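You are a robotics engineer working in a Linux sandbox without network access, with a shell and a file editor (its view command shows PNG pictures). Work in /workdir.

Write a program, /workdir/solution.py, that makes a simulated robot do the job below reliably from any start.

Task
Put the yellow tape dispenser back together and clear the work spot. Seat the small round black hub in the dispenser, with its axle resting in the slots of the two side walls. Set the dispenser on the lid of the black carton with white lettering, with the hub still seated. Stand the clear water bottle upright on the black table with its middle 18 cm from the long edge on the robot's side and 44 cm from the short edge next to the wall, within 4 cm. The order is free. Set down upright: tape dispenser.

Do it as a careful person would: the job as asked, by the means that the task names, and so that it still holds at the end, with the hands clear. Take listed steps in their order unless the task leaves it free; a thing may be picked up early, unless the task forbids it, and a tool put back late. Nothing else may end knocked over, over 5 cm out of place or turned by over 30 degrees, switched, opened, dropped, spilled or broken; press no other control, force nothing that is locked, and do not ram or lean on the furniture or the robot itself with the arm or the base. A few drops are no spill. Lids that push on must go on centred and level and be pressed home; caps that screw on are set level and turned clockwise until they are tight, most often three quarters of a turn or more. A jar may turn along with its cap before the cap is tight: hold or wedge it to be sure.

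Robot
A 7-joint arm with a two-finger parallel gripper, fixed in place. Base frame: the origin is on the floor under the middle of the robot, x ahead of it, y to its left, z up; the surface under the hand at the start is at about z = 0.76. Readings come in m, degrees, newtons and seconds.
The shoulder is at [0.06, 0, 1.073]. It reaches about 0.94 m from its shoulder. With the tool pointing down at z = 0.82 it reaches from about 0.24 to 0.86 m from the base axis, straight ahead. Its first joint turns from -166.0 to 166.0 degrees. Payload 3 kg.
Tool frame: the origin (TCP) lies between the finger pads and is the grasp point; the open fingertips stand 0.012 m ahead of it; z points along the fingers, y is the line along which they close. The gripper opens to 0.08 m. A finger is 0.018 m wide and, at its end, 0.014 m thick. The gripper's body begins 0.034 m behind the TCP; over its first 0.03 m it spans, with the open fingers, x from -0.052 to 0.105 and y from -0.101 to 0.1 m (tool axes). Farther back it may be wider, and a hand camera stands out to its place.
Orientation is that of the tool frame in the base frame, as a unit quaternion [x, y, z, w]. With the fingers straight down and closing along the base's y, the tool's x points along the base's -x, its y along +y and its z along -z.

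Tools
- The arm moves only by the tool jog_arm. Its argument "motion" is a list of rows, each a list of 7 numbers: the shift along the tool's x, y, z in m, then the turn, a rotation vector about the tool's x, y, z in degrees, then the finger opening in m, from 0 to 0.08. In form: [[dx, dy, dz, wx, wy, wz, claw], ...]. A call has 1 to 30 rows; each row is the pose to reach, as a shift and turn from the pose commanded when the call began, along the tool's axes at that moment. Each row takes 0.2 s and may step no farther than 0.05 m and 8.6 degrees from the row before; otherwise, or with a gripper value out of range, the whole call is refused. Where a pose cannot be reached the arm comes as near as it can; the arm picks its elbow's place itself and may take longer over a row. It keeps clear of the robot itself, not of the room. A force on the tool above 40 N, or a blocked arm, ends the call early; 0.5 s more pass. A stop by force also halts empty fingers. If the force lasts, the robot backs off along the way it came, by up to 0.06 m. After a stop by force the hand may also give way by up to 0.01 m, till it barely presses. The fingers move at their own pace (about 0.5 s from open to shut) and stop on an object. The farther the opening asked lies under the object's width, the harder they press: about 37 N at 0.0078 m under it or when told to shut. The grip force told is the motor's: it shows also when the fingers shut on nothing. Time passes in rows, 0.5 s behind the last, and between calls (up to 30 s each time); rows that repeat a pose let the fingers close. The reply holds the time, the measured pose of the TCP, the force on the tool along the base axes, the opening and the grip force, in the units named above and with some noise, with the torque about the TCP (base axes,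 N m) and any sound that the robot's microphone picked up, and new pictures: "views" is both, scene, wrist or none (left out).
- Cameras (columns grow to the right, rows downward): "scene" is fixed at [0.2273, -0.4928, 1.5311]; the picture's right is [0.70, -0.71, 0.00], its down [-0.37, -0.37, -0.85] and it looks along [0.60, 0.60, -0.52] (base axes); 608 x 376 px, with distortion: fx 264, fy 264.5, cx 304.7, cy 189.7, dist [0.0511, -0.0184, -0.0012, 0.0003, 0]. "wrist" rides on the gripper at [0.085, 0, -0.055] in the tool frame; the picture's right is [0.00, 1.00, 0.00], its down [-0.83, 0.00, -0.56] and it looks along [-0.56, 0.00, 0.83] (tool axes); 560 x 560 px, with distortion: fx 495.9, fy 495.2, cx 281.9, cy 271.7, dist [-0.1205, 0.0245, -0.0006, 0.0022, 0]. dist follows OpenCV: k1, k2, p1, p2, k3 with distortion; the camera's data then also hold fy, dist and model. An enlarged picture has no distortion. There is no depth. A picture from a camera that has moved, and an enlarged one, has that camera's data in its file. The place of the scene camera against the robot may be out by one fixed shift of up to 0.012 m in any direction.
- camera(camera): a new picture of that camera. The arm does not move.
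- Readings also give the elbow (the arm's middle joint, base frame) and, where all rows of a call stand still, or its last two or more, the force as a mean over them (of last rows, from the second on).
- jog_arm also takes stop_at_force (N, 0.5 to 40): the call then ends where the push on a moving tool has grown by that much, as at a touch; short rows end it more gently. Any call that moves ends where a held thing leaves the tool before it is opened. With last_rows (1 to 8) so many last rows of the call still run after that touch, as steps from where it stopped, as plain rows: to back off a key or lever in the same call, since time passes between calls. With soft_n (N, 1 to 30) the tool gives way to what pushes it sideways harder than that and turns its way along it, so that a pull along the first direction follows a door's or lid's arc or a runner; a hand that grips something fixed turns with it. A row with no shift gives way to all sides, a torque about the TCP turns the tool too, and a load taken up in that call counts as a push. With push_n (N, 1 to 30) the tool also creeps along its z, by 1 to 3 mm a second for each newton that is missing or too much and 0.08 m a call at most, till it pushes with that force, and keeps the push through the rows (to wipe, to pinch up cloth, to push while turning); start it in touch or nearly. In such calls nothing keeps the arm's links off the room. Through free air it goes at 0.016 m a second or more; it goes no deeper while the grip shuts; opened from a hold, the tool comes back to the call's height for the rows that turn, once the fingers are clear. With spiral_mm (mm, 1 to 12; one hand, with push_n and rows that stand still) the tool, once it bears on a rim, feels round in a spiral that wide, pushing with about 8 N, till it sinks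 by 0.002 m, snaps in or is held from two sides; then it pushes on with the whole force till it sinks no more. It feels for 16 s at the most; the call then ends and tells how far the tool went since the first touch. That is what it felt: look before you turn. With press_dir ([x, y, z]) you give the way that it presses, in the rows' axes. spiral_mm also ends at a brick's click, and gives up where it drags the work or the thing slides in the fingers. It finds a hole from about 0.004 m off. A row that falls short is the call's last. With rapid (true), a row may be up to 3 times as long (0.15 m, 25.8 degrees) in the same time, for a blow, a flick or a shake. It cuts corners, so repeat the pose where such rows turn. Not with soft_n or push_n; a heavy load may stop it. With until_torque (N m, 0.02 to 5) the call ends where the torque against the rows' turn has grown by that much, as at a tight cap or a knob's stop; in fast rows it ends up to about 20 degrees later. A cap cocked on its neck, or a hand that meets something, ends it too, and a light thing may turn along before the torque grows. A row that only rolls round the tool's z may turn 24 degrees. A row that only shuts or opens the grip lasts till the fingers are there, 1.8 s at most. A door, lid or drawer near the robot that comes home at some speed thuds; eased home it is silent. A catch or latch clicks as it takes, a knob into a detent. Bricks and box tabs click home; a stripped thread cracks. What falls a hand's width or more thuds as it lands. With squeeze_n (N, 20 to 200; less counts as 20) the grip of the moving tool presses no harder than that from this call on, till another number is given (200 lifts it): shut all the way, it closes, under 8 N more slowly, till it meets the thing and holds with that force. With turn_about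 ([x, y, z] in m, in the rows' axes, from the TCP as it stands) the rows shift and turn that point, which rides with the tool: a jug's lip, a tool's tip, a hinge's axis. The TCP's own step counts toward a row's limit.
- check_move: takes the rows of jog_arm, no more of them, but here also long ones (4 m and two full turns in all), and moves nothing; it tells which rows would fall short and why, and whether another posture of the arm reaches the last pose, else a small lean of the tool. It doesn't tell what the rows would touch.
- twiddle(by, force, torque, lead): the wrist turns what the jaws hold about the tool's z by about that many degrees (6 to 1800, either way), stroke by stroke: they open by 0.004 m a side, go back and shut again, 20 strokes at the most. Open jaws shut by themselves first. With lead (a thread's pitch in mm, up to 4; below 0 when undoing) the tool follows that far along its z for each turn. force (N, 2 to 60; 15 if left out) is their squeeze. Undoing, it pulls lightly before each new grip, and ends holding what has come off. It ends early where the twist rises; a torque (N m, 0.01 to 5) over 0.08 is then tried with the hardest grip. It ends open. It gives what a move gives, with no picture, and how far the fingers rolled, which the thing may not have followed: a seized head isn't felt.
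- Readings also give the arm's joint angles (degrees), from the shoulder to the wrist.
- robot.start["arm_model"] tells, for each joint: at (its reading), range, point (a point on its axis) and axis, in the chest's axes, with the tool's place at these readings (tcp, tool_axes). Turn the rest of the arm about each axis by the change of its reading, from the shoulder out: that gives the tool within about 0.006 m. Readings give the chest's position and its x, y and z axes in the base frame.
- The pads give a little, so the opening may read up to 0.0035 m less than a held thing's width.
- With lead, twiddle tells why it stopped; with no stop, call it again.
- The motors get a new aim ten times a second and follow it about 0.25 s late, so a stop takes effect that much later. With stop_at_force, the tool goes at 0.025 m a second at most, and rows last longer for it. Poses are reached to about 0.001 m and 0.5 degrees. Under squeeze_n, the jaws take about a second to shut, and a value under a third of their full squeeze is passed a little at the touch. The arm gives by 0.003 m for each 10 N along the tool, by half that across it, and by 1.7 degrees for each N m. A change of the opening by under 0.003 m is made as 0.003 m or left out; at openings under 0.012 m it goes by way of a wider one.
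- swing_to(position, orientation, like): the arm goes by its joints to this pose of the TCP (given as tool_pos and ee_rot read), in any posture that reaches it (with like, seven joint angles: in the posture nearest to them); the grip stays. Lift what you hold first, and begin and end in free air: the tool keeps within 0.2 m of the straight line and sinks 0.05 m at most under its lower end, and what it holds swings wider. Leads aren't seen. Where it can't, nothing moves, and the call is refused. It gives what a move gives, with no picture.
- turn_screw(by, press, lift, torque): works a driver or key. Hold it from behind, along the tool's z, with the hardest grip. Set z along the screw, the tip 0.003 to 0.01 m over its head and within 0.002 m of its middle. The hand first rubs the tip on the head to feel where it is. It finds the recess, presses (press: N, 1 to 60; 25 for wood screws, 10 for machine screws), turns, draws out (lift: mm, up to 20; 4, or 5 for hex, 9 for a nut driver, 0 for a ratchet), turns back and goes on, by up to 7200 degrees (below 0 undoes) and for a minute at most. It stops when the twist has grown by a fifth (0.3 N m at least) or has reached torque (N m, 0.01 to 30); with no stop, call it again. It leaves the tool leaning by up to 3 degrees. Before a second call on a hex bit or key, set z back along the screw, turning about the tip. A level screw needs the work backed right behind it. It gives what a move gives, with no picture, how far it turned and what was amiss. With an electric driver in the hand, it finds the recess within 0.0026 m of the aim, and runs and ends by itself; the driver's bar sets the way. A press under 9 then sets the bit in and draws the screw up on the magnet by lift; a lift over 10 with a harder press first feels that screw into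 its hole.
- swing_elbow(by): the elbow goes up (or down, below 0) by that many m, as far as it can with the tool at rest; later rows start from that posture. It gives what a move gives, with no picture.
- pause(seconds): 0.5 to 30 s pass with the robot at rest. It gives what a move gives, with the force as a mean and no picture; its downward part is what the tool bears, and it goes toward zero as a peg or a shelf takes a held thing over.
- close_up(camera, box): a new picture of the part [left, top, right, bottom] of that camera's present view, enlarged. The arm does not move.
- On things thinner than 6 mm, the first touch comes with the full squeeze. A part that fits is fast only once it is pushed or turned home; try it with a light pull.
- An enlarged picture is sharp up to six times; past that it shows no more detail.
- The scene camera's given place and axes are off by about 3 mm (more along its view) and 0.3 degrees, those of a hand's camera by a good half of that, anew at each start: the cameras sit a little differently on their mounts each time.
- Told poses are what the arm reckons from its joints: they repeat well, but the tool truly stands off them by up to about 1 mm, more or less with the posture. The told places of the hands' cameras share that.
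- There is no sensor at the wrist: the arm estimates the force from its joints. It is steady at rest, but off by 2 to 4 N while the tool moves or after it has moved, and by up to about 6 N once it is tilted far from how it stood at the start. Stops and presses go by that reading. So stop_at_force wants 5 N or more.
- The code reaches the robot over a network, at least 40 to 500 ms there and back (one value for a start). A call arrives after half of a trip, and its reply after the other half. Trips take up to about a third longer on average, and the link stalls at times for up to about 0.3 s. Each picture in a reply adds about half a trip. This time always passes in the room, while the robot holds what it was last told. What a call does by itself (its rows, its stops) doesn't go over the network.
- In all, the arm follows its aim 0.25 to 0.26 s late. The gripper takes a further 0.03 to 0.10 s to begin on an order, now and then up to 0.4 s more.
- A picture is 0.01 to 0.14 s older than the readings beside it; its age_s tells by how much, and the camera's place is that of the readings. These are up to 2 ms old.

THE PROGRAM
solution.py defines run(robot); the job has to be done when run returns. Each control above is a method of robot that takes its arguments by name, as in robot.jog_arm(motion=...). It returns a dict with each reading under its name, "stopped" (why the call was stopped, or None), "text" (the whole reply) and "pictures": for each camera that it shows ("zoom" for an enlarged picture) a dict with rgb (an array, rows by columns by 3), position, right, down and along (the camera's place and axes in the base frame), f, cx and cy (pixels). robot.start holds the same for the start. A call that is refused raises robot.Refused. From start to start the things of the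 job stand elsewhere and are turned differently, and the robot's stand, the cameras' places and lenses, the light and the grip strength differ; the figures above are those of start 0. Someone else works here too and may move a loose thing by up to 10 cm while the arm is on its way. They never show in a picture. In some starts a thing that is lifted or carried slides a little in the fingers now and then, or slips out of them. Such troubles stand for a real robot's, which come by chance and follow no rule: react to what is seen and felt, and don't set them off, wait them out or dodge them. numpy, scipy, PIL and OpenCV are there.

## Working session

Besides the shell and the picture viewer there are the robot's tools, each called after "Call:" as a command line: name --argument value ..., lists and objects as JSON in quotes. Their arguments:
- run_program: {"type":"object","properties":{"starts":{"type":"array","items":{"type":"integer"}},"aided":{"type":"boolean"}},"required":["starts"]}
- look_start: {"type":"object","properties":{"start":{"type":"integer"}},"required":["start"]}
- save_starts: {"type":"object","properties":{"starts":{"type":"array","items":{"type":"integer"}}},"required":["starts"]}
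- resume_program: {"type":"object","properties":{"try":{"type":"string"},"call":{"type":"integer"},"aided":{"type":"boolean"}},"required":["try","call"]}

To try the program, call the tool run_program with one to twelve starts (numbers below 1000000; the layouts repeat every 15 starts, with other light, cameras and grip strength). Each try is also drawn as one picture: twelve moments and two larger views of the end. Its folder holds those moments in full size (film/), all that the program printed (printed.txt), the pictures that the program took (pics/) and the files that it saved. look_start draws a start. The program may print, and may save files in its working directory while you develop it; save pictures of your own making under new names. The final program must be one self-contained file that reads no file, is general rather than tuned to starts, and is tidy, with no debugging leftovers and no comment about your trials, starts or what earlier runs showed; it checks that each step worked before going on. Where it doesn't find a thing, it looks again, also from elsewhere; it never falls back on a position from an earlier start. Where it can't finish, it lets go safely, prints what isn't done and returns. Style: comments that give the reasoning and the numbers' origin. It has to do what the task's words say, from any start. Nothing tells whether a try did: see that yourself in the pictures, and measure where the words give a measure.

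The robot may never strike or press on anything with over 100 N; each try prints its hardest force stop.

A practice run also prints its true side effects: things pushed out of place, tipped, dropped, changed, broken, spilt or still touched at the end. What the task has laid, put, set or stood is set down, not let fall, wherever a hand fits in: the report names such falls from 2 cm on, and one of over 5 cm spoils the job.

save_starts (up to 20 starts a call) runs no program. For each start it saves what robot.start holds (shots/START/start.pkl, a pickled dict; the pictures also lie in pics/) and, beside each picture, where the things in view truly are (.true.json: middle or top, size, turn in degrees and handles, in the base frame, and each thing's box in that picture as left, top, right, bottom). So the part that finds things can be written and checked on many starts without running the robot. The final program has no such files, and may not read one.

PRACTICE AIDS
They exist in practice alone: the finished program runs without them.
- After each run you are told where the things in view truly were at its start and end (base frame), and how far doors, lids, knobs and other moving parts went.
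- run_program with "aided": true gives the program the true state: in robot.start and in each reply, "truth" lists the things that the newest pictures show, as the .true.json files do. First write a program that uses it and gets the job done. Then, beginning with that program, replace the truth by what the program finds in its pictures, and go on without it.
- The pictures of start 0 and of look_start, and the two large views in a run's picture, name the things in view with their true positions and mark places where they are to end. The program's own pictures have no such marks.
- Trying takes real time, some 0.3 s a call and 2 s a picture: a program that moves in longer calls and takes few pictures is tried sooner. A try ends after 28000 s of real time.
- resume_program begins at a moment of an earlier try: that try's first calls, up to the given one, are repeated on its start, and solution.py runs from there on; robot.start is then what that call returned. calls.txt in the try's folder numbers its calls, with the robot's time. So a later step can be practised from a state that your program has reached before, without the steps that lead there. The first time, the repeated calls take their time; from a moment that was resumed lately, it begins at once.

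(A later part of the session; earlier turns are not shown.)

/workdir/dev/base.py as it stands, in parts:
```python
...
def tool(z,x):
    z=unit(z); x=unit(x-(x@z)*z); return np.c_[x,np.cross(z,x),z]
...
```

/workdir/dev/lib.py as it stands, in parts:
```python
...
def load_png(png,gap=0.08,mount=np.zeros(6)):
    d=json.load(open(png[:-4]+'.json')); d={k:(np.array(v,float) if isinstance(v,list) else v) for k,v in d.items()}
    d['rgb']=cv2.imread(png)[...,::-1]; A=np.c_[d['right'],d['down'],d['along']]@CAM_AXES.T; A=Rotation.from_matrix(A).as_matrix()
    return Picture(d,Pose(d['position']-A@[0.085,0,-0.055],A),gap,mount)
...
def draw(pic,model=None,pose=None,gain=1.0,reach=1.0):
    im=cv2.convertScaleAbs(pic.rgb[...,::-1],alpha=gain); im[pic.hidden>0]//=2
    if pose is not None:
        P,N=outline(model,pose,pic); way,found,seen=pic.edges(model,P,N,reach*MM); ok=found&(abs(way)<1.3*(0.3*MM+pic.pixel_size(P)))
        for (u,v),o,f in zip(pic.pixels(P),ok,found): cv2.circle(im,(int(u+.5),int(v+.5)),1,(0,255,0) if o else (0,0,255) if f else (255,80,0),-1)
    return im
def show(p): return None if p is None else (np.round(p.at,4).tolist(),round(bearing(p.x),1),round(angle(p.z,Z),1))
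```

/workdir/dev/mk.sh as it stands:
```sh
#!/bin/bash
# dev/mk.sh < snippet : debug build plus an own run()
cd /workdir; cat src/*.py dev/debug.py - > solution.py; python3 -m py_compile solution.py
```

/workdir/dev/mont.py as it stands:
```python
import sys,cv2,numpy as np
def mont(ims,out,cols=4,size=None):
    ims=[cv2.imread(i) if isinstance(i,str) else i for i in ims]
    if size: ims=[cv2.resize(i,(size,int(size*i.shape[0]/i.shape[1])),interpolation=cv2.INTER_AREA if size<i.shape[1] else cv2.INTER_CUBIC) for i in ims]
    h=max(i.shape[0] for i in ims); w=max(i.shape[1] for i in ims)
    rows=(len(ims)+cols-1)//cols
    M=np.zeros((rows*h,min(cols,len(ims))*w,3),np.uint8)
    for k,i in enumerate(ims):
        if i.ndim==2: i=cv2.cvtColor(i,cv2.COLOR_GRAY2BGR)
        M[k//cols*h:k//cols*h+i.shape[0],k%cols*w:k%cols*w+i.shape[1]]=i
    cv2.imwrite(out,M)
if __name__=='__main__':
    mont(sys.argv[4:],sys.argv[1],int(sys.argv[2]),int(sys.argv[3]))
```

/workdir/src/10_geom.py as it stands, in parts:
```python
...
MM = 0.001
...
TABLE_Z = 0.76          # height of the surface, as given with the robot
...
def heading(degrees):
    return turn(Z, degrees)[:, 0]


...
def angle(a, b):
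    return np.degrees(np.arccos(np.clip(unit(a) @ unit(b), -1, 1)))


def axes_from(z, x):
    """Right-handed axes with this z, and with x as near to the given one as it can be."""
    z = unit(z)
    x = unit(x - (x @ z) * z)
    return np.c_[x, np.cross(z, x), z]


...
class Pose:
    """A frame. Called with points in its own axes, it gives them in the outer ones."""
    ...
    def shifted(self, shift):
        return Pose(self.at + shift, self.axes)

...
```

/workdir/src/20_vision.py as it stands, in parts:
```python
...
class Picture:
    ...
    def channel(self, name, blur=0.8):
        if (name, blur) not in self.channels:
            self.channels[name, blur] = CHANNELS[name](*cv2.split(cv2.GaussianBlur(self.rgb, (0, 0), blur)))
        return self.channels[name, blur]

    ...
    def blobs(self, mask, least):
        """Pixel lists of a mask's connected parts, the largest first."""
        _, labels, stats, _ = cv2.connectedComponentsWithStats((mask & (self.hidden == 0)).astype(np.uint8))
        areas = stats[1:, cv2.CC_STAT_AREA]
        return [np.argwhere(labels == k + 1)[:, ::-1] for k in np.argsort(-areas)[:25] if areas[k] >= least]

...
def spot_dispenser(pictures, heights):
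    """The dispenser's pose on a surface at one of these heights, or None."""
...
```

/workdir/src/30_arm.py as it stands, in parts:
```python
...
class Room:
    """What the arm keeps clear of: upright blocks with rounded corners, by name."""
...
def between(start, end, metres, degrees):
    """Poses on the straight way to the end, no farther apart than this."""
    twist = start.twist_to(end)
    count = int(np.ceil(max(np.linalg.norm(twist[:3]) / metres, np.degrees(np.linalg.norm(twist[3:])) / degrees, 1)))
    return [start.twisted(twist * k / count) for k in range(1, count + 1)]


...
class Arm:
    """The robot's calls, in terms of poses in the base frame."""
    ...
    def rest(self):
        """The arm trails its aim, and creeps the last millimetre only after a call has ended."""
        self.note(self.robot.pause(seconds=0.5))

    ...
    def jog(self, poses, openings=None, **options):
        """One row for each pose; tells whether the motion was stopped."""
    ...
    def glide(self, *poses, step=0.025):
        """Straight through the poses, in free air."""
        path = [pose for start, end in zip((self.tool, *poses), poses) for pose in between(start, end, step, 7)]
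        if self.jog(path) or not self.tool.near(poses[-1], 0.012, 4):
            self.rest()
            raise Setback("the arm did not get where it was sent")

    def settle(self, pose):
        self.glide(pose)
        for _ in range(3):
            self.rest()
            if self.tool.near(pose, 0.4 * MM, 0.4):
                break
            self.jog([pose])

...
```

View /tmp/m.png

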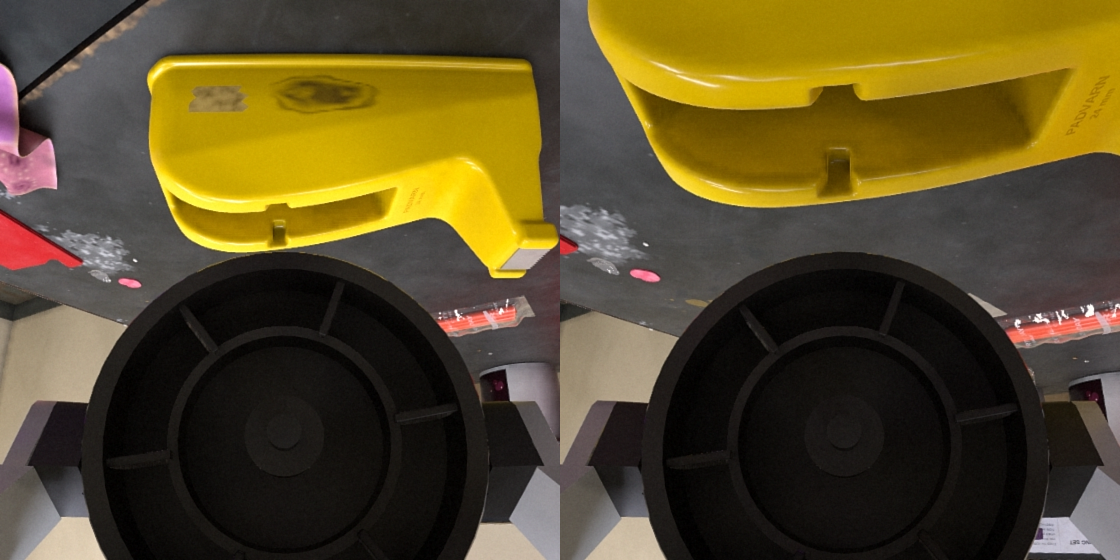

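```bash
cd /workdir && grep -n "feel\|aim_at" runs/022_start50/log.txt | cut -c1-160 | sed -n 2,12p; dev/mk.sh <<'E'
AIMS=[(583.6,-359.4,837.4,-124.0,148.3,56),(646.5,-240.8,836.5,-111.8,148.5,68),(184.3,-621.,842.2,-167.9,149.9,12),(557.2,-395.8,836.,-127.4,148.0,53),(607.3,-322.2,836.4,-119.9,147.6,60),(554.6,-393.4,837.7,-127.8,151.2,52),(785.2,-126.3,836.4,170.5,148.3,-10),(647.,-245.1,837.3,-112.2,148.2,68)]
def run(robot):
    arm=Arm(robot,Room()); arm.opening=0
    a=min(AIMS,key=lambda a:np.linalg.norm(np.array(a[:2])*MM-arm.tool.at[:2])+ (abs(a[4]-angle(arm.tool.z,Z)))*0)
    w=heading(a[3])  # toward the camera side
    u=np.cross(Z,w)
    z=-np.cos(np.radians(180-a[4]))*Z-np.sin(np.radians(180-a[4]))*w
    seated=Pose(np.array(a[:3])*MM,axes_from(z,w))
    arm.settle(seated.shifted(0.056*Z))
    arm.glide(seated.shifted(0.024*Z),step=0.006)
    def probe(dv,du=0):
        aim=seated.shifted(dv*MM*w+du*MM*u)
        arm.settle(aim.shifted(0.023*Z))
        t=arm.jog(between(arm.tool,aim.shifted(0.009*Z),2*MM,2),stop_at_force=5); arm.rest()
        d=arm.tool.at-seated.at
        print(f'dv {dv:+.1f} du {du:+.1f} touched {t} at v {d@w*1e3:+.1f} u {d@u*1e3:+.1f} h {d[2]*1e3:.1f} F v{arm.force@w:+.1f} u{arm.force@u:+.1f} z{arm.force[2]:+.1f}')
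        arm.glide(aim.shifted(0.023*Z),step=0.005)
    for dv in (0,0.6,-0.6,1.2,-1.2,1.8,-1.8,2.4,-2.4): probe(dv)
E
```

```text
16:[ 109.5 #64]   feel True  | q[ -50   31   21  126  -55    8 -138] gap 0.064 F[-1.6  0.1 -7.6] z 0.8232
21:[ 144.8 #88]   feel False  | q[-12  25   7 136 128  29  18] gap 0.08 F[-0.7 -0.1  0.3] z 0.7850 shares[0.95, 0.96]
28:[ 162.4 #97]   aim_at_slots [ 646.5 -240.8  836.5] az-111.8 zt148.5@68 | true [0.617, -0.225, 0.811] -112.0 0  shares[0.93]
31:[ 177.3 #108]   feel True  | q[ -39   35   12  104   32   50 -121] gap 0.074 F[-0.7 -0.5  1. ] z 0.8517
34:[ 190.7 #120]   feel True  | q[ -39   35   12  104   32   51 -120] gap 0.074 F[ 4.5 -2.4  2.8] z 0.8531
37:[ 200.8 #129]   feel True  | q[ -40   35   12  104   32   51 -120] gap 0.074 F[-0.4  0.   0.6] z 0.8550
40:[ 213.9 #141]   feel True  | q[ -40   35   12  103   32   51 -120] gap 0.074 F[ 0.6  0.1 -0.3] z 0.8552
42:[ 225.8 #151]   feel True  | q[ -40   37   12  103   32   49 -121] gap 0.074 F[-5.   1.5  0.9] z 0.8374
50:[ 267.8 #175]   feel False  | q[ -22   28    0  130    0    2 -180] gap 0.08 F[-0.1  0.9  0.6] z 0.8240
54:[ 289.3 #184]   feel True  | q[  26   46   25   56  -26   60 -128] gap 0.0636 F[-1.4  0.7 -5.3] z 1.1043
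62:[ 323.1 #206]   feel False  | q[ 20  40   9  79  34  50 -83] gap 0.08 F[-0.8 -1.2  0.1] z 0.9901
```

Call:
resume_program --try "022_start46" --call 92

```text
start 46: the program ran to its end; ended at 258 s after 97 calls; force stops 0; side effects: hub is still touched; picture: runs/023_start46/film.png
truly, at the start (base frame, m): tape hub middle [0.565, -0.115, 0.781], turned 120.0 degrees; dispenser hub seat top [0.876, 0.103, 0.796], turned -83.0 degrees; tape dispenser middle [0.843, 0.099, 0.811], turned -83.0 degrees; carton top top [0.719, 0.498, 1.034], turned 90.0 degrees; water bottle middle [0.722, 0.311, 0.878], turned 38.0 degrees; black work table top [0.61, -0.237, 0.76], turned 90.0 degrees; bucket lid middle [0.406, 0.403, 1.038], turned 90.0 degrees; red bucket middle [0.406, 0.403, 0.888], turned 90.0 degrees
truly, at the end (base frame, m): tape hub middle [0.587, -0.355, 0.854], turned -34.0 degrees; dispenser hub seat top [0.586, -0.357, 0.796], turned -124.0 degrees; tape dispenser middle [0.558, -0.338, 0.811], turned -124.0 degrees; water bottle middle [0.722, 0.311, 0.878], turned 38.0 degrees; rear old tape scrap middle [0.59, -0.404, 0.79], turned 146.0 degrees; spare flowered rag middle [0.763, -0.521, 0.767], its own corners [[0.777, -0.379, 0.761], [0.705, -0.529, 0.762], [0.742, -0.659, 0.762], [0.795, -0.506, 0.785]], 41% lying open; cake scraper middle [0.897, -0.364, 0.762], turned 90.0 degrees; torn wrapper middle [0.671, 0.013, 0.76], its own corners [[0.691, -0.023, 0.76], [0.679, 0.054, 0.76], [0.651, 0.05, 0.761], [0.663, -0.027, 0.76]], 100% lying open
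truly, parts that move: carton lid turns from 0 (shut) to 115 (open) degrees: -0 at the start, -0 to -0 on the way, -0 at the end
dv +0.0 du +0.0 touched True at v +0.2 u +0.5 h 17.6 F v+0.4 u+0.5 z+0.2
dv +0.6 du +0.0 touched True at v +0.6 u -0.3 h 15.9 F v-0.6 u+0.4 z+1.9
dv -0.6 du +0.0 touched False at v -0.6 u -0.0 h 9.0 F v+0.6 u-1.1 z+1.1
dv +1.2 du +0.0 touched True at v +1.0 u -0.4 h 16.3 F v-2.2 u-1.0 z+3.2
dv -1.2 du +0.0 touched False at v -1.3 u +0.5 h 9.2 F v-0.9 u-0.7 z+1.0
dv +1.8 du +0.0 touched True at v +1.7 u +0.0 h 16.5 F v-2.4 u-1.6 z+1.1
dv -1.8 du +0.0 touched False at v -1.8 u +0.6 h 8.6 F v+0.6 u-0.7 z+0.9
dv +2.4 du +0.0 touched True at v +2.1 u -0.1 h 16.3 F v-3.3 u-1.4 z+1.4
dv -2.4 du +0.0 touched True at v -2.6 u -0.1 h 15.2 F v+0.6 u+0.3 z+1.5
```

Call:
resume_program --try "022_start50" --call 97

```text
start 50: the program ran to its end; ended at 253 s after 76 calls; force stops 0; side effects: hub is still touched; picture: runs/024_start50/film.png
truly, at the start (base frame, m): tape hub middle [0.565, -0.015, 0.781], turned 120.0 degrees; dispenser hub seat top [0.885, 0.056, 0.796], turned -16.0 degrees; tape dispenser middle [0.876, 0.024, 0.811], turned -16.0 degrees; carton top top [0.719, 0.598, 1.034], turned 90.0 degrees; water bottle middle [0.722, 0.411, 0.878], turned 38.0 degrees; black work table top [0.61, -0.137, 0.76], turned 90.0 degrees
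truly, at the end (base frame, m): tape hub middle [0.648, -0.236, 0.854], turned -22.0 degrees; dispenser hub seat top [0.648, -0.238, 0.796], turned -112.0 degrees; tape dispenser middle [0.617, -0.225, 0.811], turned -112.0 degrees; carton top top [0.719, 0.598, 1.034], turned 90.0 degrees; water bottle middle [0.722, 0.411, 0.878], turned 38.0 degrees; rear old tape scrap middle [0.662, -0.283, 0.79], turned 158.0 degrees; spare flowered rag middle [0.763, -0.421, 0.767], its own corners [[0.777, -0.279, 0.761], [0.705, -0.429, 0.762], [0.742, -0.559, 0.762], [0.795, -0.406, 0.785]], 41% lying open; cake scraper middle [0.897, -0.264, 0.762], turned 90.0 degrees; large purple rag middle [0.715, -0.54, 0.774], its own corners [[0.751, -0.374, 0.775], [0.621, -0.549, 0.76], [0.701, -0.691, 0.767], [0.787, -0.539, 0.766]], 31% lying open
truly, parts that move: carton lid turns from 0 (shut) to 115 (open) degrees: -0 at the start, -0 to -0 on the way, -0 at the end
dv +0.0 du +0.0 touched True at v +0.5 u +0.1 h 15.2 F v-0.6 u-0.7 z+0.8
dv +0.6 du +0.0 touched False at v -0.3 u -0.0 h 9.3 F v-2.2 u-0.0 z+0.4
dv -0.6 du +0.0 touched False at v -0.9 u -0.2 h 9.4 F v+0.1 u-1.1 z+1.6
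dv +1.2 du +0.0 touched True at v +1.2 u +0.0 h 15.4 F v-1.1 u-0.7 z-0.4
dv -1.2 du +0.0 touched False at v -1.2 u +0.3 h 8.7 F v+0.5 u-0.4 z+0.0
dv +1.8 du +0.0 touched True at v +1.8 u +0.1 h 15.6 F v-0.4 u-0.6 z+0.9
dv -1.8 du +0.0 touched False at v -1.9 u +0.3 h 9.8 F v+0.6 u+0.3 z+0.1
dv +2.4 du +0.0 touched True at v +1.8 u -0.0 h 15.6 F v-3.3 u+0.2 z+0.3
dv -2.4 du +0.0 touched True at v -2.5 u +0.3 h 15.0 F v-0.7 u-0.8 z+0.6
```

Call:
resume_program --try "022_start47" --call 204

```text
start 47: the program ran to its end; ended at 389 s after 85 calls; force stops 0; side effects: hub is still touched; picture: runs/025_start47/film.png
truly, at the start (base frame, m): tape hub middle [0.565, -0.165, 0.781], turned 120.0 degrees; dispenser hub seat top [0.952, -0.016, 0.796], turned -7.0 degrees; tape dispenser middle [0.948, -0.049, 0.811], turned -7.0 degrees; carton top top [0.719, 0.448, 1.034], turned 90.0 degrees; water bottle middle [0.722, 0.261, 0.878], turned 38.0 degrees; black work table top [0.61, -0.287, 0.76], turned 90.0 degrees; bucket lid middle [0.406, 0.353, 1.038], turned 90.0 degrees; red bucket middle [0.406, 0.353, 0.888], turned 90.0 degrees; bottle cap middle [0.722, 0.261, 0.991], turned 38.0 degrees; berry filling pail lid middle [0.603, 0.452, 0.936], turned 82.0 degrees; carton lid middle [0.719, 0.446, 1.033], turned to -0.0 degrees (shut 0.0, open 115.0)
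truly, at the end (base frame, m): tape hub middle [0.563, -0.388, 0.852], turned -39.0 degrees; dispenser hub seat top [0.563, -0.389, 0.796], turned -127.0 degrees; tape dispenser middle [0.536, -0.369, 0.811], turned -127.0 degrees; carton top top [0.719, 0.448, 1.034], turned 90.0 degrees; water bottle middle [0.722, 0.261, 0.878], turned 38.0 degrees; rear old tape scrap middle [0.565, -0.437, 0.79], turned 143.0 degrees; cake scraper middle [0.897, -0.414, 0.762], turned 90.0 degrees; fondant heart middle [0.874, -0.272, 0.761], turned -175.0 degrees
truly, parts that move: carton lid turns from 0 (shut) to 115 (open) degrees: -0 at the start, -0 to -0 on the way, -0 at the end
dv +0.0 du +0.0 touched False at v -0.5 u -0.6 h 9.5 F v-0.6 u-0.2 z-0.3
dv +0.6 du +0.0 touched False at v +0.6 u +0.2 h 9.0 F v-0.5 u-0.5 z+0.6
dv -0.6 du +0.0 touched False at v -0.5 u +0.2 h 8.4 F v-0.5 u+0.2 z+0.7
dv +1.2 du +0.0 touched True at v +1.4 u -0.2 h 19.3 F v-0.6 u-0.2 z-0.4
dv -1.2 du +0.0 touched False at v -1.3 u -0.6 h 9.8 F v-0.4 u-0.0 z+1.0
dv +1.8 du +0.0 touched True at v +1.9 u -0.3 h 18.9 F v-1.5 u-5.6 z+1.6
dv -1.8 du +0.0 touched False at v -1.6 u -0.4 h 8.7 F v-0.7 u-0.0 z+1.3
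dv +2.4 du +0.0 touched True at v +2.5 u -0.3 h 19.0 F v-1.3 u-0.3 z+1.1
dv -2.4 du +0.0 touched False at v -2.0 u -0.0 h 9.7 F v+2.9 u+0.1 z+1.1
```

Call:
resume_program --try "022_start49" --call 89

```text
start 49: the program ran to its end; ended at 242 s after 89 calls; force stops 0; side effects: hub is still touched; picture: runs/026_start49/film.png
truly, at the start (base frame, m): tape hub middle [0.615, -0.065, 0.781], turned 120.0 degrees; dispenser hub seat top [0.921, -0.083, 0.796], turned -114.0 degrees; tape dispenser middle [0.891, -0.069, 0.811], turned -114.0 degrees; carton top top [0.769, 0.548, 1.034], turned 90.0 degrees; water bottle middle [0.772, 0.361, 0.878], turned 38.0 degrees; black work table top [0.66, -0.187, 0.76], turned 90.0 degrees
truly, at the end (base frame, m): tape hub middle [0.61, -0.317, 0.854], turned -30.0 degrees; dispenser hub seat top [0.609, -0.318, 0.796], turned -120.0 degrees; tape dispenser middle [0.58, -0.301, 0.811], turned -120.0 degrees; carton top top [0.769, 0.548, 1.034], turned 90.0 degrees; water bottle middle [0.772, 0.361, 0.878], turned 38.0 degrees; black work table top [0.66, -0.187, 0.76], turned 90.0 degrees; rear old tape scrap middle [0.616, -0.365, 0.79], turned 150.0 degrees; cake scraper middle [0.947, -0.314, 0.762], turned 90.0 degrees; curled film scrap middle [0.934, -0.209, 0.762], turned 75.0 degrees
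truly, parts that move: carton lid turns from 0 (shut) to 115 (open) degrees: -0 at the start, -0 to -0 on the way, -0 at the end
dv +0.0 du +0.0 touched False at v -0.3 u -0.2 h 9.5 F v-1.9 u+1.5 z+1.4
dv +0.6 du +0.0 touched True at v +0.5 u -1.0 h 15.5 F v+1.0 u-1.9 z+1.9
dv -0.6 du +0.0 touched False at v -0.1 u -0.3 h 9.4 F v+0.4 u+0.8 z+1.7
dv +1.2 du +0.0 touched True at v +1.5 u -0.3 h 17.3 F v+1.4 u+1.0 z+0.6
dv -1.2 du +0.0 touched False at v -1.6 u -0.1 h 8.1 F v+2.2 u+0.8 z+1.8
dv +1.8 du +0.0 touched True at v +1.5 u -0.5 h 17.3 F v-3.0 u+1.8 z+0.0
dv -1.8 du +0.0 touched False at v -1.6 u -0.7 h 8.8 F v-0.5 u+0.9 z+2.7
dv +2.4 du +0.0 touched True at v +1.8 u +0.3 h 17.8 F v-1.2 u-0.7 z+2.2
dv -2.4 du +0.0 touched False at v -2.5 u +0.3 h 8.4 F v+1.8 u+1.9 z+2.2
```

```bash
cd /workdir && python3 - <<'E'
s=open('solution.py').read()
s=s.replace("    for dv in (0,0.6,-0.6,1.2,-1.2,1.8,-1.8,2.4,-2.4): probe(dv)","    for dv in (-1.1,-0.3,-1.9,0.4,-2.6): probe(dv)\n    for du in (1.3,-1.3,2.2,-2.2,3.2,-3.2): probe(-1.1,du)")
open('solution.py','w').write(s)
E
tail -4 solution.py
```

```text
        print(f'dv {dv:+.1f} du {du:+.1f} touched {t} at v {d@w*1e3:+.1f} u {d@u*1e3:+.1f} h {d[2]*1e3:.1f} F v{arm.force@w:+.1f} u{arm.force@u:+.1f} z{arm.force[2]:+.1f}')
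        arm.glide(aim.shifted(0.023*Z),step=0.005)
    for dv in (-1.1,-0.3,-1.9,0.4,-2.6): probe(dv)
    for du in (1.3,-1.3,2.2,-2.2,3.2,-3.2): probe(-1.1,du)
```

Call:
resume_program --try "022_start45" --call 59

```text
start 45: the program ran to its end; ended at 213 s after 101 calls; force stops 0; side effects: hub is still touched; picture: runs/027_start45/film.png
truly, at the start (base frame, m): tape hub middle [0.565, -0.065, 0.781], turned 120.0 degrees; tape dispenser middle [0.795, -0.095, 0.811], turned 171.0 degrees; carton top top [0.719, 0.548, 1.034], turned 90.0 degrees; water bottle middle [0.722, 0.361, 0.878], turned 38.0 degrees; black work table top [0.61, -0.187, 0.76], turned 90.0 degrees
truly, at the end (base frame, m): tape hub middle [0.79, -0.123, 0.855], turned -99.0 degrees; dispenser hub seat top [0.79, -0.128, 0.796], turned 171.0 degrees; tape dispenser middle [0.795, -0.095, 0.811], turned 171.0 degrees; carton top top [0.719, 0.548, 1.034], turned 90.0 degrees; water bottle middle [0.722, 0.361, 0.878], turned 38.0 degrees; black work table top [0.61, -0.187, 0.76], turned 90.0 degrees; rear old tape scrap middle [0.749, -0.151, 0.79], turned 81.0 degrees; fondant heart middle [0.874, -0.172, 0.761], turned -175.0 degrees; torn wrapper middle [0.671, 0.063, 0.76], its own corners [[0.691, 0.027, 0.76], [0.679, 0.104, 0.76], [0.651, 0.1, 0.761], [0.663, 0.023, 0.76]], 100% lying open; birthday candle pack middle [0.617, 0.158, 0.769], turned 90.0 degrees
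truly, parts that move: carton lid turns from 0 (shut) to 115 (open) degrees: -0 at the start, -0 to -0 on the way, -0 at the end
dv -1.1 du +0.0 touched False at v -0.7 u -0.1 h 9.0 F v-1.1 u-0.2 z+0.3
dv -0.3 du +0.0 touched False at v -0.1 u +0.3 h 9.0 F v-1.8 u+0.5 z+0.0
dv -1.9 du +0.0 touched False at v -2.2 u -0.6 h 8.7 F v-1.1 u-0.9 z-0.8
dv +0.4 du +0.0 touched True at v +0.4 u +0.2 h 15.3 F v-1.4 u-0.1 z+0.3
dv -2.6 du +0.0 touched False at v -2.8 u +0.1 h 8.9 F v-1.6 u+0.2 z+0.1
dv -1.1 du +1.3 touched False at v -0.6 u +1.6 h 9.0 F v-0.1 u-1.9 z-0.2
dv -1.1 du -1.3 touched False at v -1.7 u -1.2 h 9.4 F v-1.2 u-0.8 z-0.7
dv -1.1 du +2.2 touched False at v -0.9 u +1.9 h 9.9 F v-2.1 u-1.3 z-0.1
dv -1.1 du -2.2 touched False at v -1.1 u -1.4 h 9.7 F v-1.2 u+2.2 z+1.4
dv -1.1 du +3.2 touched False at v -1.0 u +1.9 h 9.9 F v-1.0 u-1.4 z+1.6
dv -1.1 du -3.2 touched True at v -1.3 u -1.9 h 10.6 F v-1.8 u+1.1 z+0.6
```

Call:
resume_program --try "022_start48" --call 97

```text
start 48: the program ran to its end; ended at 314 s after 107 calls; force stops 0; side effects: hub is still touched; picture: runs/028_start48/film.png
truly, at the start (base frame, m): tape hub middle [0.354, -0.445, 0.781], turned 75.0 degrees; tape dispenser middle [0.648, -0.637, 0.811], turned -58.0 degrees; carton top top [0.896, -0.121, 1.034], turned 45.0 degrees; water bottle middle [0.765, -0.255, 0.878], turned -7.0 degrees; black work table top [0.299, -0.564, 0.76], turned 45.0 degrees; bucket lid middle [0.607, 0.033, 1.038], turned 45.0 degrees; bottle cap middle [0.765, -0.255, 0.991], turned -7.0 degrees
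truly, at the end (base frame, m): tape hub middle [0.188, -0.616, 0.85], turned -73.0 degrees; dispenser hub seat top [0.19, -0.62, 0.796], turned -168.0 degrees; tape dispenser middle [0.183, -0.588, 0.811], turned -168.0 degrees; carton top top [0.896, -0.121, 1.034], turned 45.0 degrees; water bottle middle [0.765, -0.255, 0.878], turned -7.0 degrees; black work table top [0.299, -0.564, 0.76], turned 45.0 degrees; rear old tape scrap middle [0.16, -0.657, 0.79], turned 102.0 degrees; cake scraper middle [0.413, -0.856, 0.762], turned 45.0 degrees; curled film scrap middle [0.477, -0.772, 0.762], turned 30.0 degrees; fondant heart middle [0.496, -0.74, 0.761], turned 140.0 degrees; torn wrapper middle [0.519, -0.43, 0.76], its own corners [[0.508, -0.47, 0.76], [0.554, -0.407, 0.76], [0.531, -0.39, 0.761], [0.485, -0.453, 0.76]], 100% lying open
truly, parts that move: carton lid turns from 0 (shut) to 115 (open) degrees: -0 at the start, -0 to -0 on the way, -0 at the end
dv -1.1 du +0.0 touched False at v -1.1 u -0.2 h 9.4 F v-1.0 u+1.3 z+1.7
dv -0.3 du +0.0 touched False at v -0.5 u +0.1 h 9.9 F v-0.4 u+1.6 z+1.4
dv -1.9 du +0.0 touched False at v -1.9 u +0.9 h 9.2 F v-0.5 u+1.3 z+1.7
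dv +0.4 du +0.0 touched True at v +0.3 u +0.3 h 15.1 F v-1.7 u+1.0 z+1.5
dv -2.6 du +0.0 touched False at v -1.9 u +0.3 h 8.9 F v-0.8 u+1.9 z+2.7
dv -1.1 du +1.3 touched False at v -1.1 u +0.9 h 8.9 F v+0.0 u+1.6 z+0.8
dv -1.1 du -1.3 touched False at v -1.4 u -0.8 h 9.4 F v-0.8 u+0.3 z+1.0
dv -1.1 du +2.2 touched False at v -1.6 u +2.2 h 9.7 F v+0.4 u-0.9 z+2.2
dv -1.1 du -2.2 touched True at v -1.2 u -1.7 h 21.0 F v-1.6 u+2.1 z+2.5
dv -1.1 du +3.2 touched True at v -0.9 u +3.4 h 23.2 F v-0.6 u-0.1 z+3.6
dv -1.1 du -3.2 touched True at v -1.8 u -2.7 h 21.8 F v+0.8 u+1.6 z+1.1
```

Call:
resume_program --try "022_start46" --call 92

```text
start 46: the program ran to its end; ended at 281 s after 116 calls; force stops 0; side effects: hub is still touched; picture: runs/029_start46/film.png
truly, at the start (base frame, m): tape hub middle [0.565, -0.115, 0.781], turned 120.0 degrees; dispenser hub seat top [0.876, 0.103, 0.796], turned -83.0 degrees; tape dispenser middle [0.843, 0.099, 0.811], turned -83.0 degrees; carton top top [0.719, 0.498, 1.034], turned 90.0 degrees; water bottle middle [0.722, 0.311, 0.878], turned 38.0 degrees; black work table top [0.61, -0.237, 0.76], turned 90.0 degrees; bucket lid middle [0.406, 0.403, 1.038], turned 90.0 degrees; red bucket middle [0.406, 0.403, 0.888], turned 90.0 degrees
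truly, at the end (base frame, m): tape hub middle [0.583, -0.354, 0.854], turned -34.0 degrees; dispenser hub seat top [0.586, -0.355, 0.796], turned -124.0 degrees; tape dispenser middle [0.558, -0.337, 0.811], turned -124.0 degrees; water bottle middle [0.722, 0.311, 0.878], turned 38.0 degrees; rear old tape scrap middle [0.591, -0.403, 0.79], turned 146.0 degrees; spare flowered rag middle [0.763, -0.521, 0.767], its own corners [[0.777, -0.379, 0.761], [0.705, -0.529, 0.762], [0.742, -0.659, 0.762], [0.795, -0.506, 0.785]], 41% lying open; cake scraper middle [0.897, -0.364, 0.762], turned 90.0 degrees; torn wrapper middle [0.671, 0.013, 0.76], its own corners [[0.691, -0.023, 0.76], [0.679, 0.054, 0.76], [0.651, 0.05, 0.761], [0.663, -0.027, 0.76]], 100% lying open
dv -1.1 du +0.0 touched False at v -1.1 u +0.1 h 8.7 F v+0.2 u+0.8 z+0.8
dv -0.3 du +0.0 touched True at v -0.0 u -0.5 h 15.2 F v+0.6 u+0.6 z+1.4
dv -1.9 du +0.0 touched False at v -2.2 u +0.4 h 8.7 F v-0.1 u-0.8 z+1.9
dv +0.4 du +0.0 touched True at v +0.3 u -0.6 h 15.4 F v-0.7 u+1.0 z+1.6
dv -2.6 du +0.0 touched False at v -3.0 u +0.4 h 9.5 F v+0.2 u-0.6 z-0.2
dv -1.1 du +1.3 touched False at v -1.2 u +1.4 h 9.4 F v+1.3 u-0.3 z+0.4
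dv -1.1 du -1.3 touched False at v -1.2 u -0.9 h 8.8 F v-0.5 u+0.9 z+0.5
dv -1.1 du +2.2 touched True at v -1.6 u +2.4 h 11.8 F v-1.0 u-3.1 z+0.9
dv -1.1 du -2.2 touched False at v -0.7 u -1.2 h 9.1 F v-0.8 u+3.0 z+1.0
dv -1.1 du +3.2 touched True at v -1.2 u +2.5 h 13.3 F v+0.1 u-0.0 z+0.4
dv -1.1 du -3.2 touched True at v -0.8 u -2.2 h 10.5 F v-0.7 u+3.4 z+2.4
```

Call:
resume_program --try "022_start52" --call 91

```text
start 52: the program ran to its end; ended at 277 s after 105 calls; force stops 0; side effects: hub is still touched; picture: runs/030_start52/film.png
truly, at the start (base frame, m): tape hub middle [0.615, -0.015, 0.781], turned 120.0 degrees; dispenser hub seat top [0.897, 0.226, 0.796], turned -5.0 degrees; tape dispenser middle [0.894, 0.193, 0.811], turned -5.0 degrees; carton top top [0.769, 0.598, 1.034], turned 90.0 degrees; water bottle middle [0.772, 0.411, 0.878], turned 38.0 degrees; black work table top [0.66, -0.137, 0.76], turned 90.0 degrees; bucket lid middle [0.456, 0.503, 1.038], turned 90.0 degrees; red bucket middle [0.456, 0.503, 0.888], turned 90.0 degrees
truly, at the end (base frame, m): tape hub middle [0.645, -0.239, 0.851], turned -17.0 degrees; dispenser hub seat top [0.648, -0.241, 0.796], turned -112.0 degrees; tape dispenser middle [0.617, -0.228, 0.811], turned -112.0 degrees; rear old tape scrap middle [0.662, -0.286, 0.79], turned 158.0 degrees; spare flowered rag middle [0.813, -0.421, 0.767], its own corners [[0.827, -0.279, 0.761], [0.755, -0.429, 0.762], [0.792, -0.559, 0.762], [0.845, -0.406, 0.785]], 41% lying open; cake scraper middle [0.947, -0.264, 0.762], turned 90.0 degrees
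truly, parts that move: carton lid turns from 0 (shut) to 115 (open) degrees: -0 at the start, -0 to -0 on the way, -0 at the end
dv -1.1 du +0.0 touched False at v -1.4 u +0.1 h 9.0 F v+0.5 u+1.2 z+0.6
dv -0.3 du +0.0 touched False at v -0.4 u -0.2 h 9.2 F v+1.0 u+1.5 z-0.5
dv -1.9 du +0.0 touched False at v -1.9 u -0.3 h 9.5 F v+0.3 u-0.3 z+0.5
dv +0.4 du +0.0 touched False at v +0.5 u +0.0 h 9.3 F v-1.7 u+0.4 z-0.6
dv -2.6 du +0.0 touched True at v -2.6 u -0.2 h 18.5 F v+1.1 u+0.7 z-0.7
dv -1.1 du +1.3 touched False at v -1.1 u +0.4 h 9.3 F v+1.4 u-1.6 z+0.4
dv -1.1 du -1.3 touched False at v -1.1 u -1.0 h 8.9 F v+1.3 u+0.5 z-0.4
dv -1.1 du +2.2 touched True at v -2.1 u +1.2 h 13.0 F v+1.9 u-3.4 z+1.4
dv -1.1 du -2.2 touched False at v -0.7 u -0.9 h 8.9 F v-0.3 u+4.3 z+0.7
dv -1.1 du +3.2 touched True at v -0.8 u +2.6 h 15.9 F v+1.7 u-1.9 z+0.2
dv -1.1 du -3.2 touched True at v -1.3 u -2.8 h 13.6 F v+3.0 u+4.5 z+1.2
```

```bash
cd /workdir && ls runs/022_start47/pics/*wrist.png | tr '\n' ' ' | sed 's#runs/022_start47/pics/##g'; sed -n '89,100p;112,120p' runs/022_start47/trace.txt | cut -c1-200; cat > /tmp/a.py <<'E'
import sys; sys.path.insert(0,'/workdir/dev')
from lib import *
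fs=sorted(glob.glob('/workdir/runs/022_start47/pics/*_wrist.png'))
print([(i,f[-13:-10]) for i,f in enumerate(fs)])
E
python3 /tmp/a.py
```

```text
000_wrist.png 002_wrist.png 004_wrist.png 007_wrist.png 009_wrist.png 012_wrist.png 017_wrist.png 019_wrist.png 022_wrist.png 024_wrist.png 029_wrist.png 031_wrist.png 034_wrist.png 036_wrist.png 039_wrist.png 043_wrist.png 045_wrist.png 051_wrist.png 054_wrist.png 078_wrist.png 080_wrist.png 086_wrist.png 089_wrist.png 122_wrist.png 126_wrist.png 128_wrist.png 130_wrist.png 133_wrist.png 135_wrist.png 137_wrist.png 139_wrist.png 142_wrist.png 144_wrist.png 147_wrist.png 150_wrist.png 152_wrist.png 154_wrist.png 156_wrist.png 159_wrist.png 161_wrist.png 163_wrist.png 165_wrist.png 169_wrist.png 171_wrist.png 173_wrist.png 175_wrist.png 178_wrist.png 180_wrist.png 182_wrist.png 184_wrist.png 186_wrist.png 190_wrist.png 192_wrist.png 194_wrist.png 196_wrist.png 198_wrist.png 201_wrist.png 203_wrist.png 205_wrist.png 208_wrist.png 212_wrist.png 218_wrist.png 220_wrist.png 238_wrist.png 240_wrist.png 251_wrist.png 254_wrist.png 258_wrist.png 263_wrist.png 265_wrist.png 287_wrist.png 289_wrist.png 291_wrist.png 296_wrist.png 298_wrist.png 312_wrist.png 317_wrist.png 319_wrist.png 340_wrist.png 88 138.4 p[0.5431, -0.3498, 0.8375] r[0.943, -0.321, 0.081, 0.029] q[-81, 37, 44, 121, -51, 30, -144] gap 0.0136 27.3 F[-0.6, 0.7, -6.3] T[-0.18, -0.31, -0.02]
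89 139.5 p[0.5432, -0.3498, 0.8375] r[0.943, -0.321, 0.081, 0.029] q[-81, 37, 44, 121, -51, 30, -144] gap 0.0136 26.9 F[-0.9, 1.6, -5.1] T[0.01, -0.2, 0.09]
90 140.7 p[0.5433, -0.3497, 0.8375] r[0.943, -0.321, 0.081, 0.029] q[-81, 37, 44, 121, -51, 30, -144] gap 0.0136 26.9 F[-1.1, 1.3, -5.0] T[0.11, 0.0, 0.04]
91 141.8 p[0.5434, -0.35, 0.8375] r[0.943, -0.321, 0.081, 0.029] q[-81, 37, 44, 121, -51, 30, -144] gap 0.0136 27.0 F[0.0, 0.8, -6.7] T[-0.02, -0.28, 0.0]
92 144.1 p[0.5432, -0.3494, 0.8376] r[0.942, -0.325, 0.082, 0.028] q[-81, 37, 43, 121, -51, 30, -143] gap 0.0375 0.0 F[-1.3, 1.1, -0.7] T[-0.29, -0.03, 0.01]
93 145.5 p[0.5388, -0.3465, 0.8666] r[0.942, -0.325, 0.082, 0.028] q[-84, 33, 47, 123, -47, 32, -146] gap 0.0375 0.0 F[-0.2, 0.4, -0.9] T[-0.22, 0.24, -0.03]
94 146.5 p[0.5324, -0.3405, 0.9161] r[0.942, -0.325, 0.083, 0.029] q[-91, 26, 55, 126, -38, 34, -151] gap 0.0375 0.0 F[-0.8, 0.2, -0.3] T[-0.2, 0.15, 0.0]
95 148.9 p[0.4634, -0.3769, 0.991] r[-0.492, 0.863, -0.011, -0.111] q[-65, 9, 26, 120, -19, 57, -87] gap 0.0375 0.1 F[-0.8, 0.8, 0.3] T[-0.26, 0.07, -0.03]
96 151.2 p[0.4216, -0.3314, 1.1488] r[0.168, 0.984, 0.02, -0.052] q[-47, -9, 5, 116, -1, 79, -23] gap 0.0375 0.1 F[-0.2, -0.4, -0.9] T[0.0, 0.05, -0.13]
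97 152.4 p[0.4382, -0.3382, 1.0553] r[0.155, 0.987, 0.005, -0.039] q[-46, -4, 5, 124, -2, 63, -22] gap 0.0375 0.0 F[-0.6, 0.1, 0.0] T[-0.02, 0.06, -0.14]
98 153.2 p[0.4384, -0.3383, 1.0554] r[0.155, 0.987, 0.005, -0.038] q[-46, -4, 5, 124, -2, 63, -22] gap 0.0375 0.0 F[-0.3, 0.0, -0.2] T[-0.06, 0.03, -0.14]
99 154.8 p[0.3204, -0.3859, 1.2128] r[0.376, 0.924, 0.03, -0.064] q[-59, -12, 4, 110, -1, 90, -12] gap 0.0375 0.0 F[-1.1, 0.6, -0.1] T[-0.05, -0.05, -0.19]
111 169.7 p[0.1915, 0.361, 1.3917] r[-0.571, 0.816, 0.052, 0.076] q[67, -30, 2, 103, 1, 96, -1] gap 0.0375 0.0 F[0.1, 0.1, -0.9] T[-0.12, 0.04, -0.13]
112 171.5 p[0.3744, 0.2199, 1.3917] r[-0.3, 0.949, 0.03, 0.087] q[35, -30, 0, 103, 0, 96, 0] gap 0.0375 0.0 F[-0.5, 0.7, 0.3] T[-0.29, 0.05, -0.05]
113 172.3 p[0.3744, 0.2199, 1.3917] r[-0.3, 0.949, 0.03, 0.087] q[35, -30, 0, 103, 0, 96, 0] gap 0.0375 0.0 F[-0.5, 0.8, 0.3] T[-0.3, 0.06, -0.05]
114 174.1 p[0.4438, -0.0005, 1.3917] r[0.0, 0.996, 0.002, 0.093] q[0, -30, 0, 103, 0, 96, 0] gap 0.0375 0.0 F[-0.8, 1.3, -1.1] T[-0.15, 0.05, -0.07]
115 174.9 p[0.4439, -0.0003, 1.3919] r[-0.001, 0.996, 0.001, 0.093] q[0, -30, 0, 103, 0, 96, 0] gap 0.0375 0.1 F[-1.2, 0.4, -1.3] T[-0.07, 0.0, -0.02]
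116 177.2 p[0.4383, -0.34, 1.0553] r[0.157, 0.987, 0.005, -0.039] q[-42, -4, 0, 124, -2, 63, -22] gap 0.0375 0.1 F[0.4, 0.0, -0.2] T[-0.08, 0.26, -0.11]
117 178.0 p[0.4383, -0.3399, 1.0553] r[0.157, 0.987, 0.004, -0.038] q[-42, -4, 0, 124, -2, 63, -22] gap 0.0375 0.0 F[0.4, 0.2, -0.3] T[-0.1, 0.27, -0.1]
118 179.6 p[0.3197, -0.3873, 1.2115] r[0.376, 0.924, 0.031, -0.064] q[-53, -12, -2, 110, -2, 90, -11] gap 0.0375 0.0 F[0.0, -0.3, -0.2] T[0.07, 0.0, -0.09]
119 181.0 p[0.1837, -0.3395, 1.3581] r[0.572, 0.813, 0.061, -0.087] q[-72, -20, 1, 95, 0, 117, 0] gap 0.0375 0.0 F[-0.1, 0.2, 0.3] T[-0.12, 0.07, 0.01]
[(0, '000'), (1, '002'), (2, '004'), (3, '007'), (4, '009'), (5, '012'), (6, '017'), (7, '019'), (8, '022'), (9, '024'), (10, '029'), (11, '031'), (12, '034'), (13, '036'), (14, '039'), (15, '043'), (16, '045'), (17, '051'), (18, '054'), (19, '078'), (20, '080'), (21, '086'), (22, '089'), (23, '122'), (24, '126'), (25, '128'), (26, '130'), (27, '133'), (28, '135'), (29, '137'), (30, '139'), (31, '142'), (32, '144'), (33, '147'), (34, '150'), (35, '152'), (36, '154'), (37, '156'), (38, '159'), (39, '161'), (40, '163'), (41, '165'), (42, '169'), (43, '171'), (44, '173'), (45, '175'), (46, '178'), (47, '180'), (48, '182'), (49, '184'), (50, '186'), (51, '190'), (52, '192'), (53, '194'), (54, '196'), (55, '198'), (56, '201'), (57, '203'), (58, '205'), (59, '208'), (60, '212'), (61, '218'), (62, '220'), (63, '238'), (64, '240'), (65, '251'), (66, '254'), (67, '258'), (68, '263'), (69, '265'), (70, '287'), (71, '289'), (72, '291'), (73, '296'), (74, '298'), (75, '312'), (76, '317'), (77, '319'), (78, '340')]
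```

View /workdir/runs/022_start52/film.png

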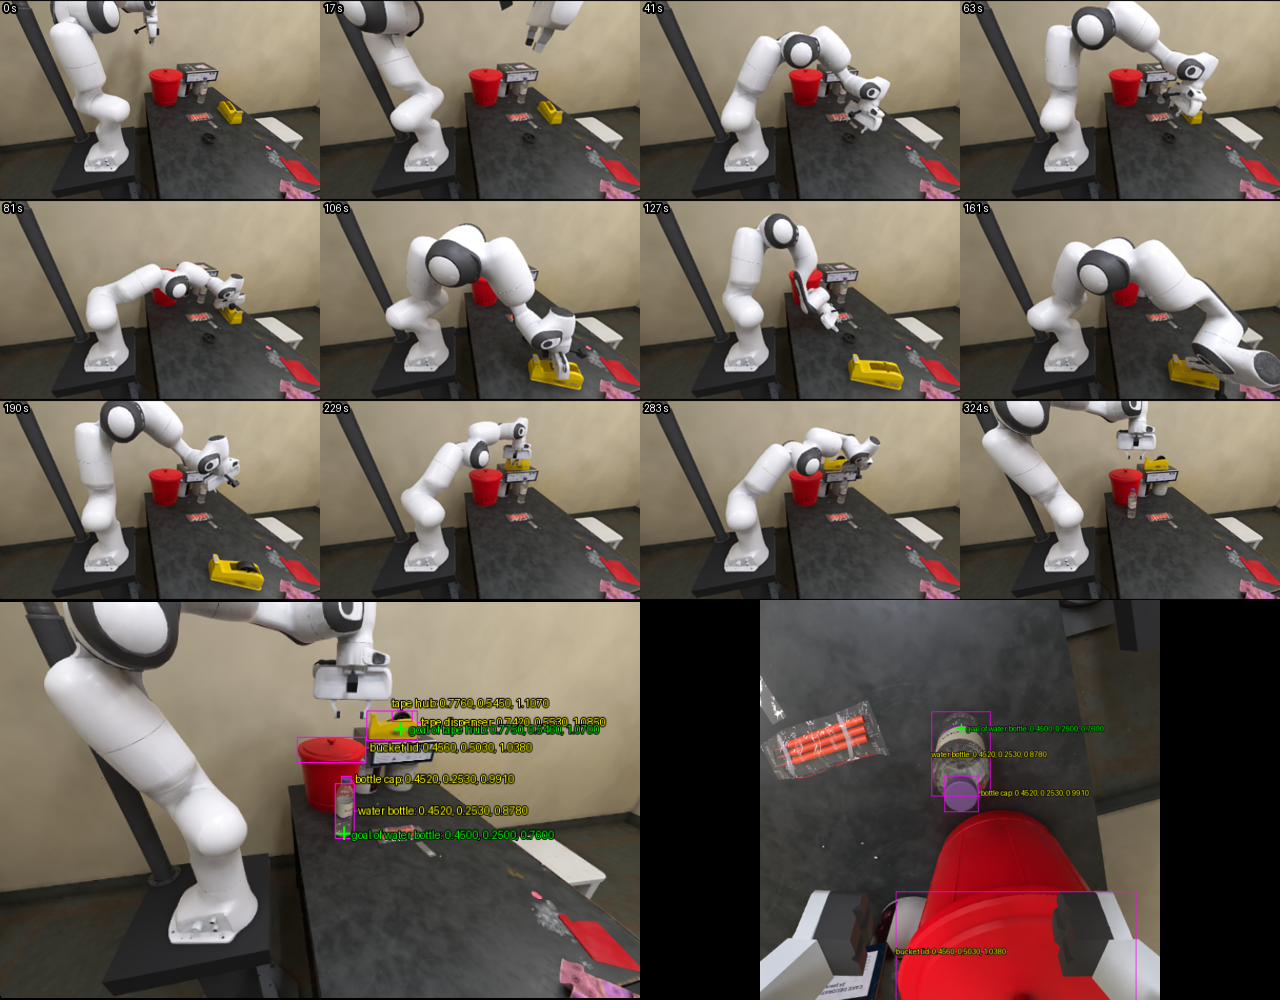

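```bash
cd /workdir && cat > /tmp/a.py <<'E'
import sys; sys.path.insert(0,'/workdir/dev')
from lib import *
ims=[]
for n in ('122','152','178','208','212','218'):
    p=load_png(f'/workdir/runs/022_start47/pics/{n}_wrist.png',gap=0.0375)
    r=spot_dispenser([p],[TABLE_Z,1.036]); print(n,show(r),p.eye.round(3),[len(b) for b in p.blobs(p.channel("pure yellow") > 0.3, 1200)])
    im=draw(p,Dispenser,r); ims.append(im)
cv2.imwrite('/tmp/m.png',cv2.resize(np.vstack([np.hstack(ims[:3]),np.hstack(ims[3:])]),None,fx=.8,fy=.8))
E
python3 /tmp/a.py
```

```text
122 None [ 0.363 -0.314  1.118] [15061, 6825]
152 None [0.35 0.   1.43] [4511]
178 None [0.16  0.272 1.432] []
208 ([0.5357, -0.37, 0.76], np.float64(142.4), np.float64(0.0)) [ 0.353 -0.377  1.118] [25466]
212 ([0.5355, -0.3697, 0.76], np.float64(142.4), np.float64(0.0)) [ 0.493 -0.194  1.072] [16300]
218 None [ 0.516 -0.162  0.948] []
```

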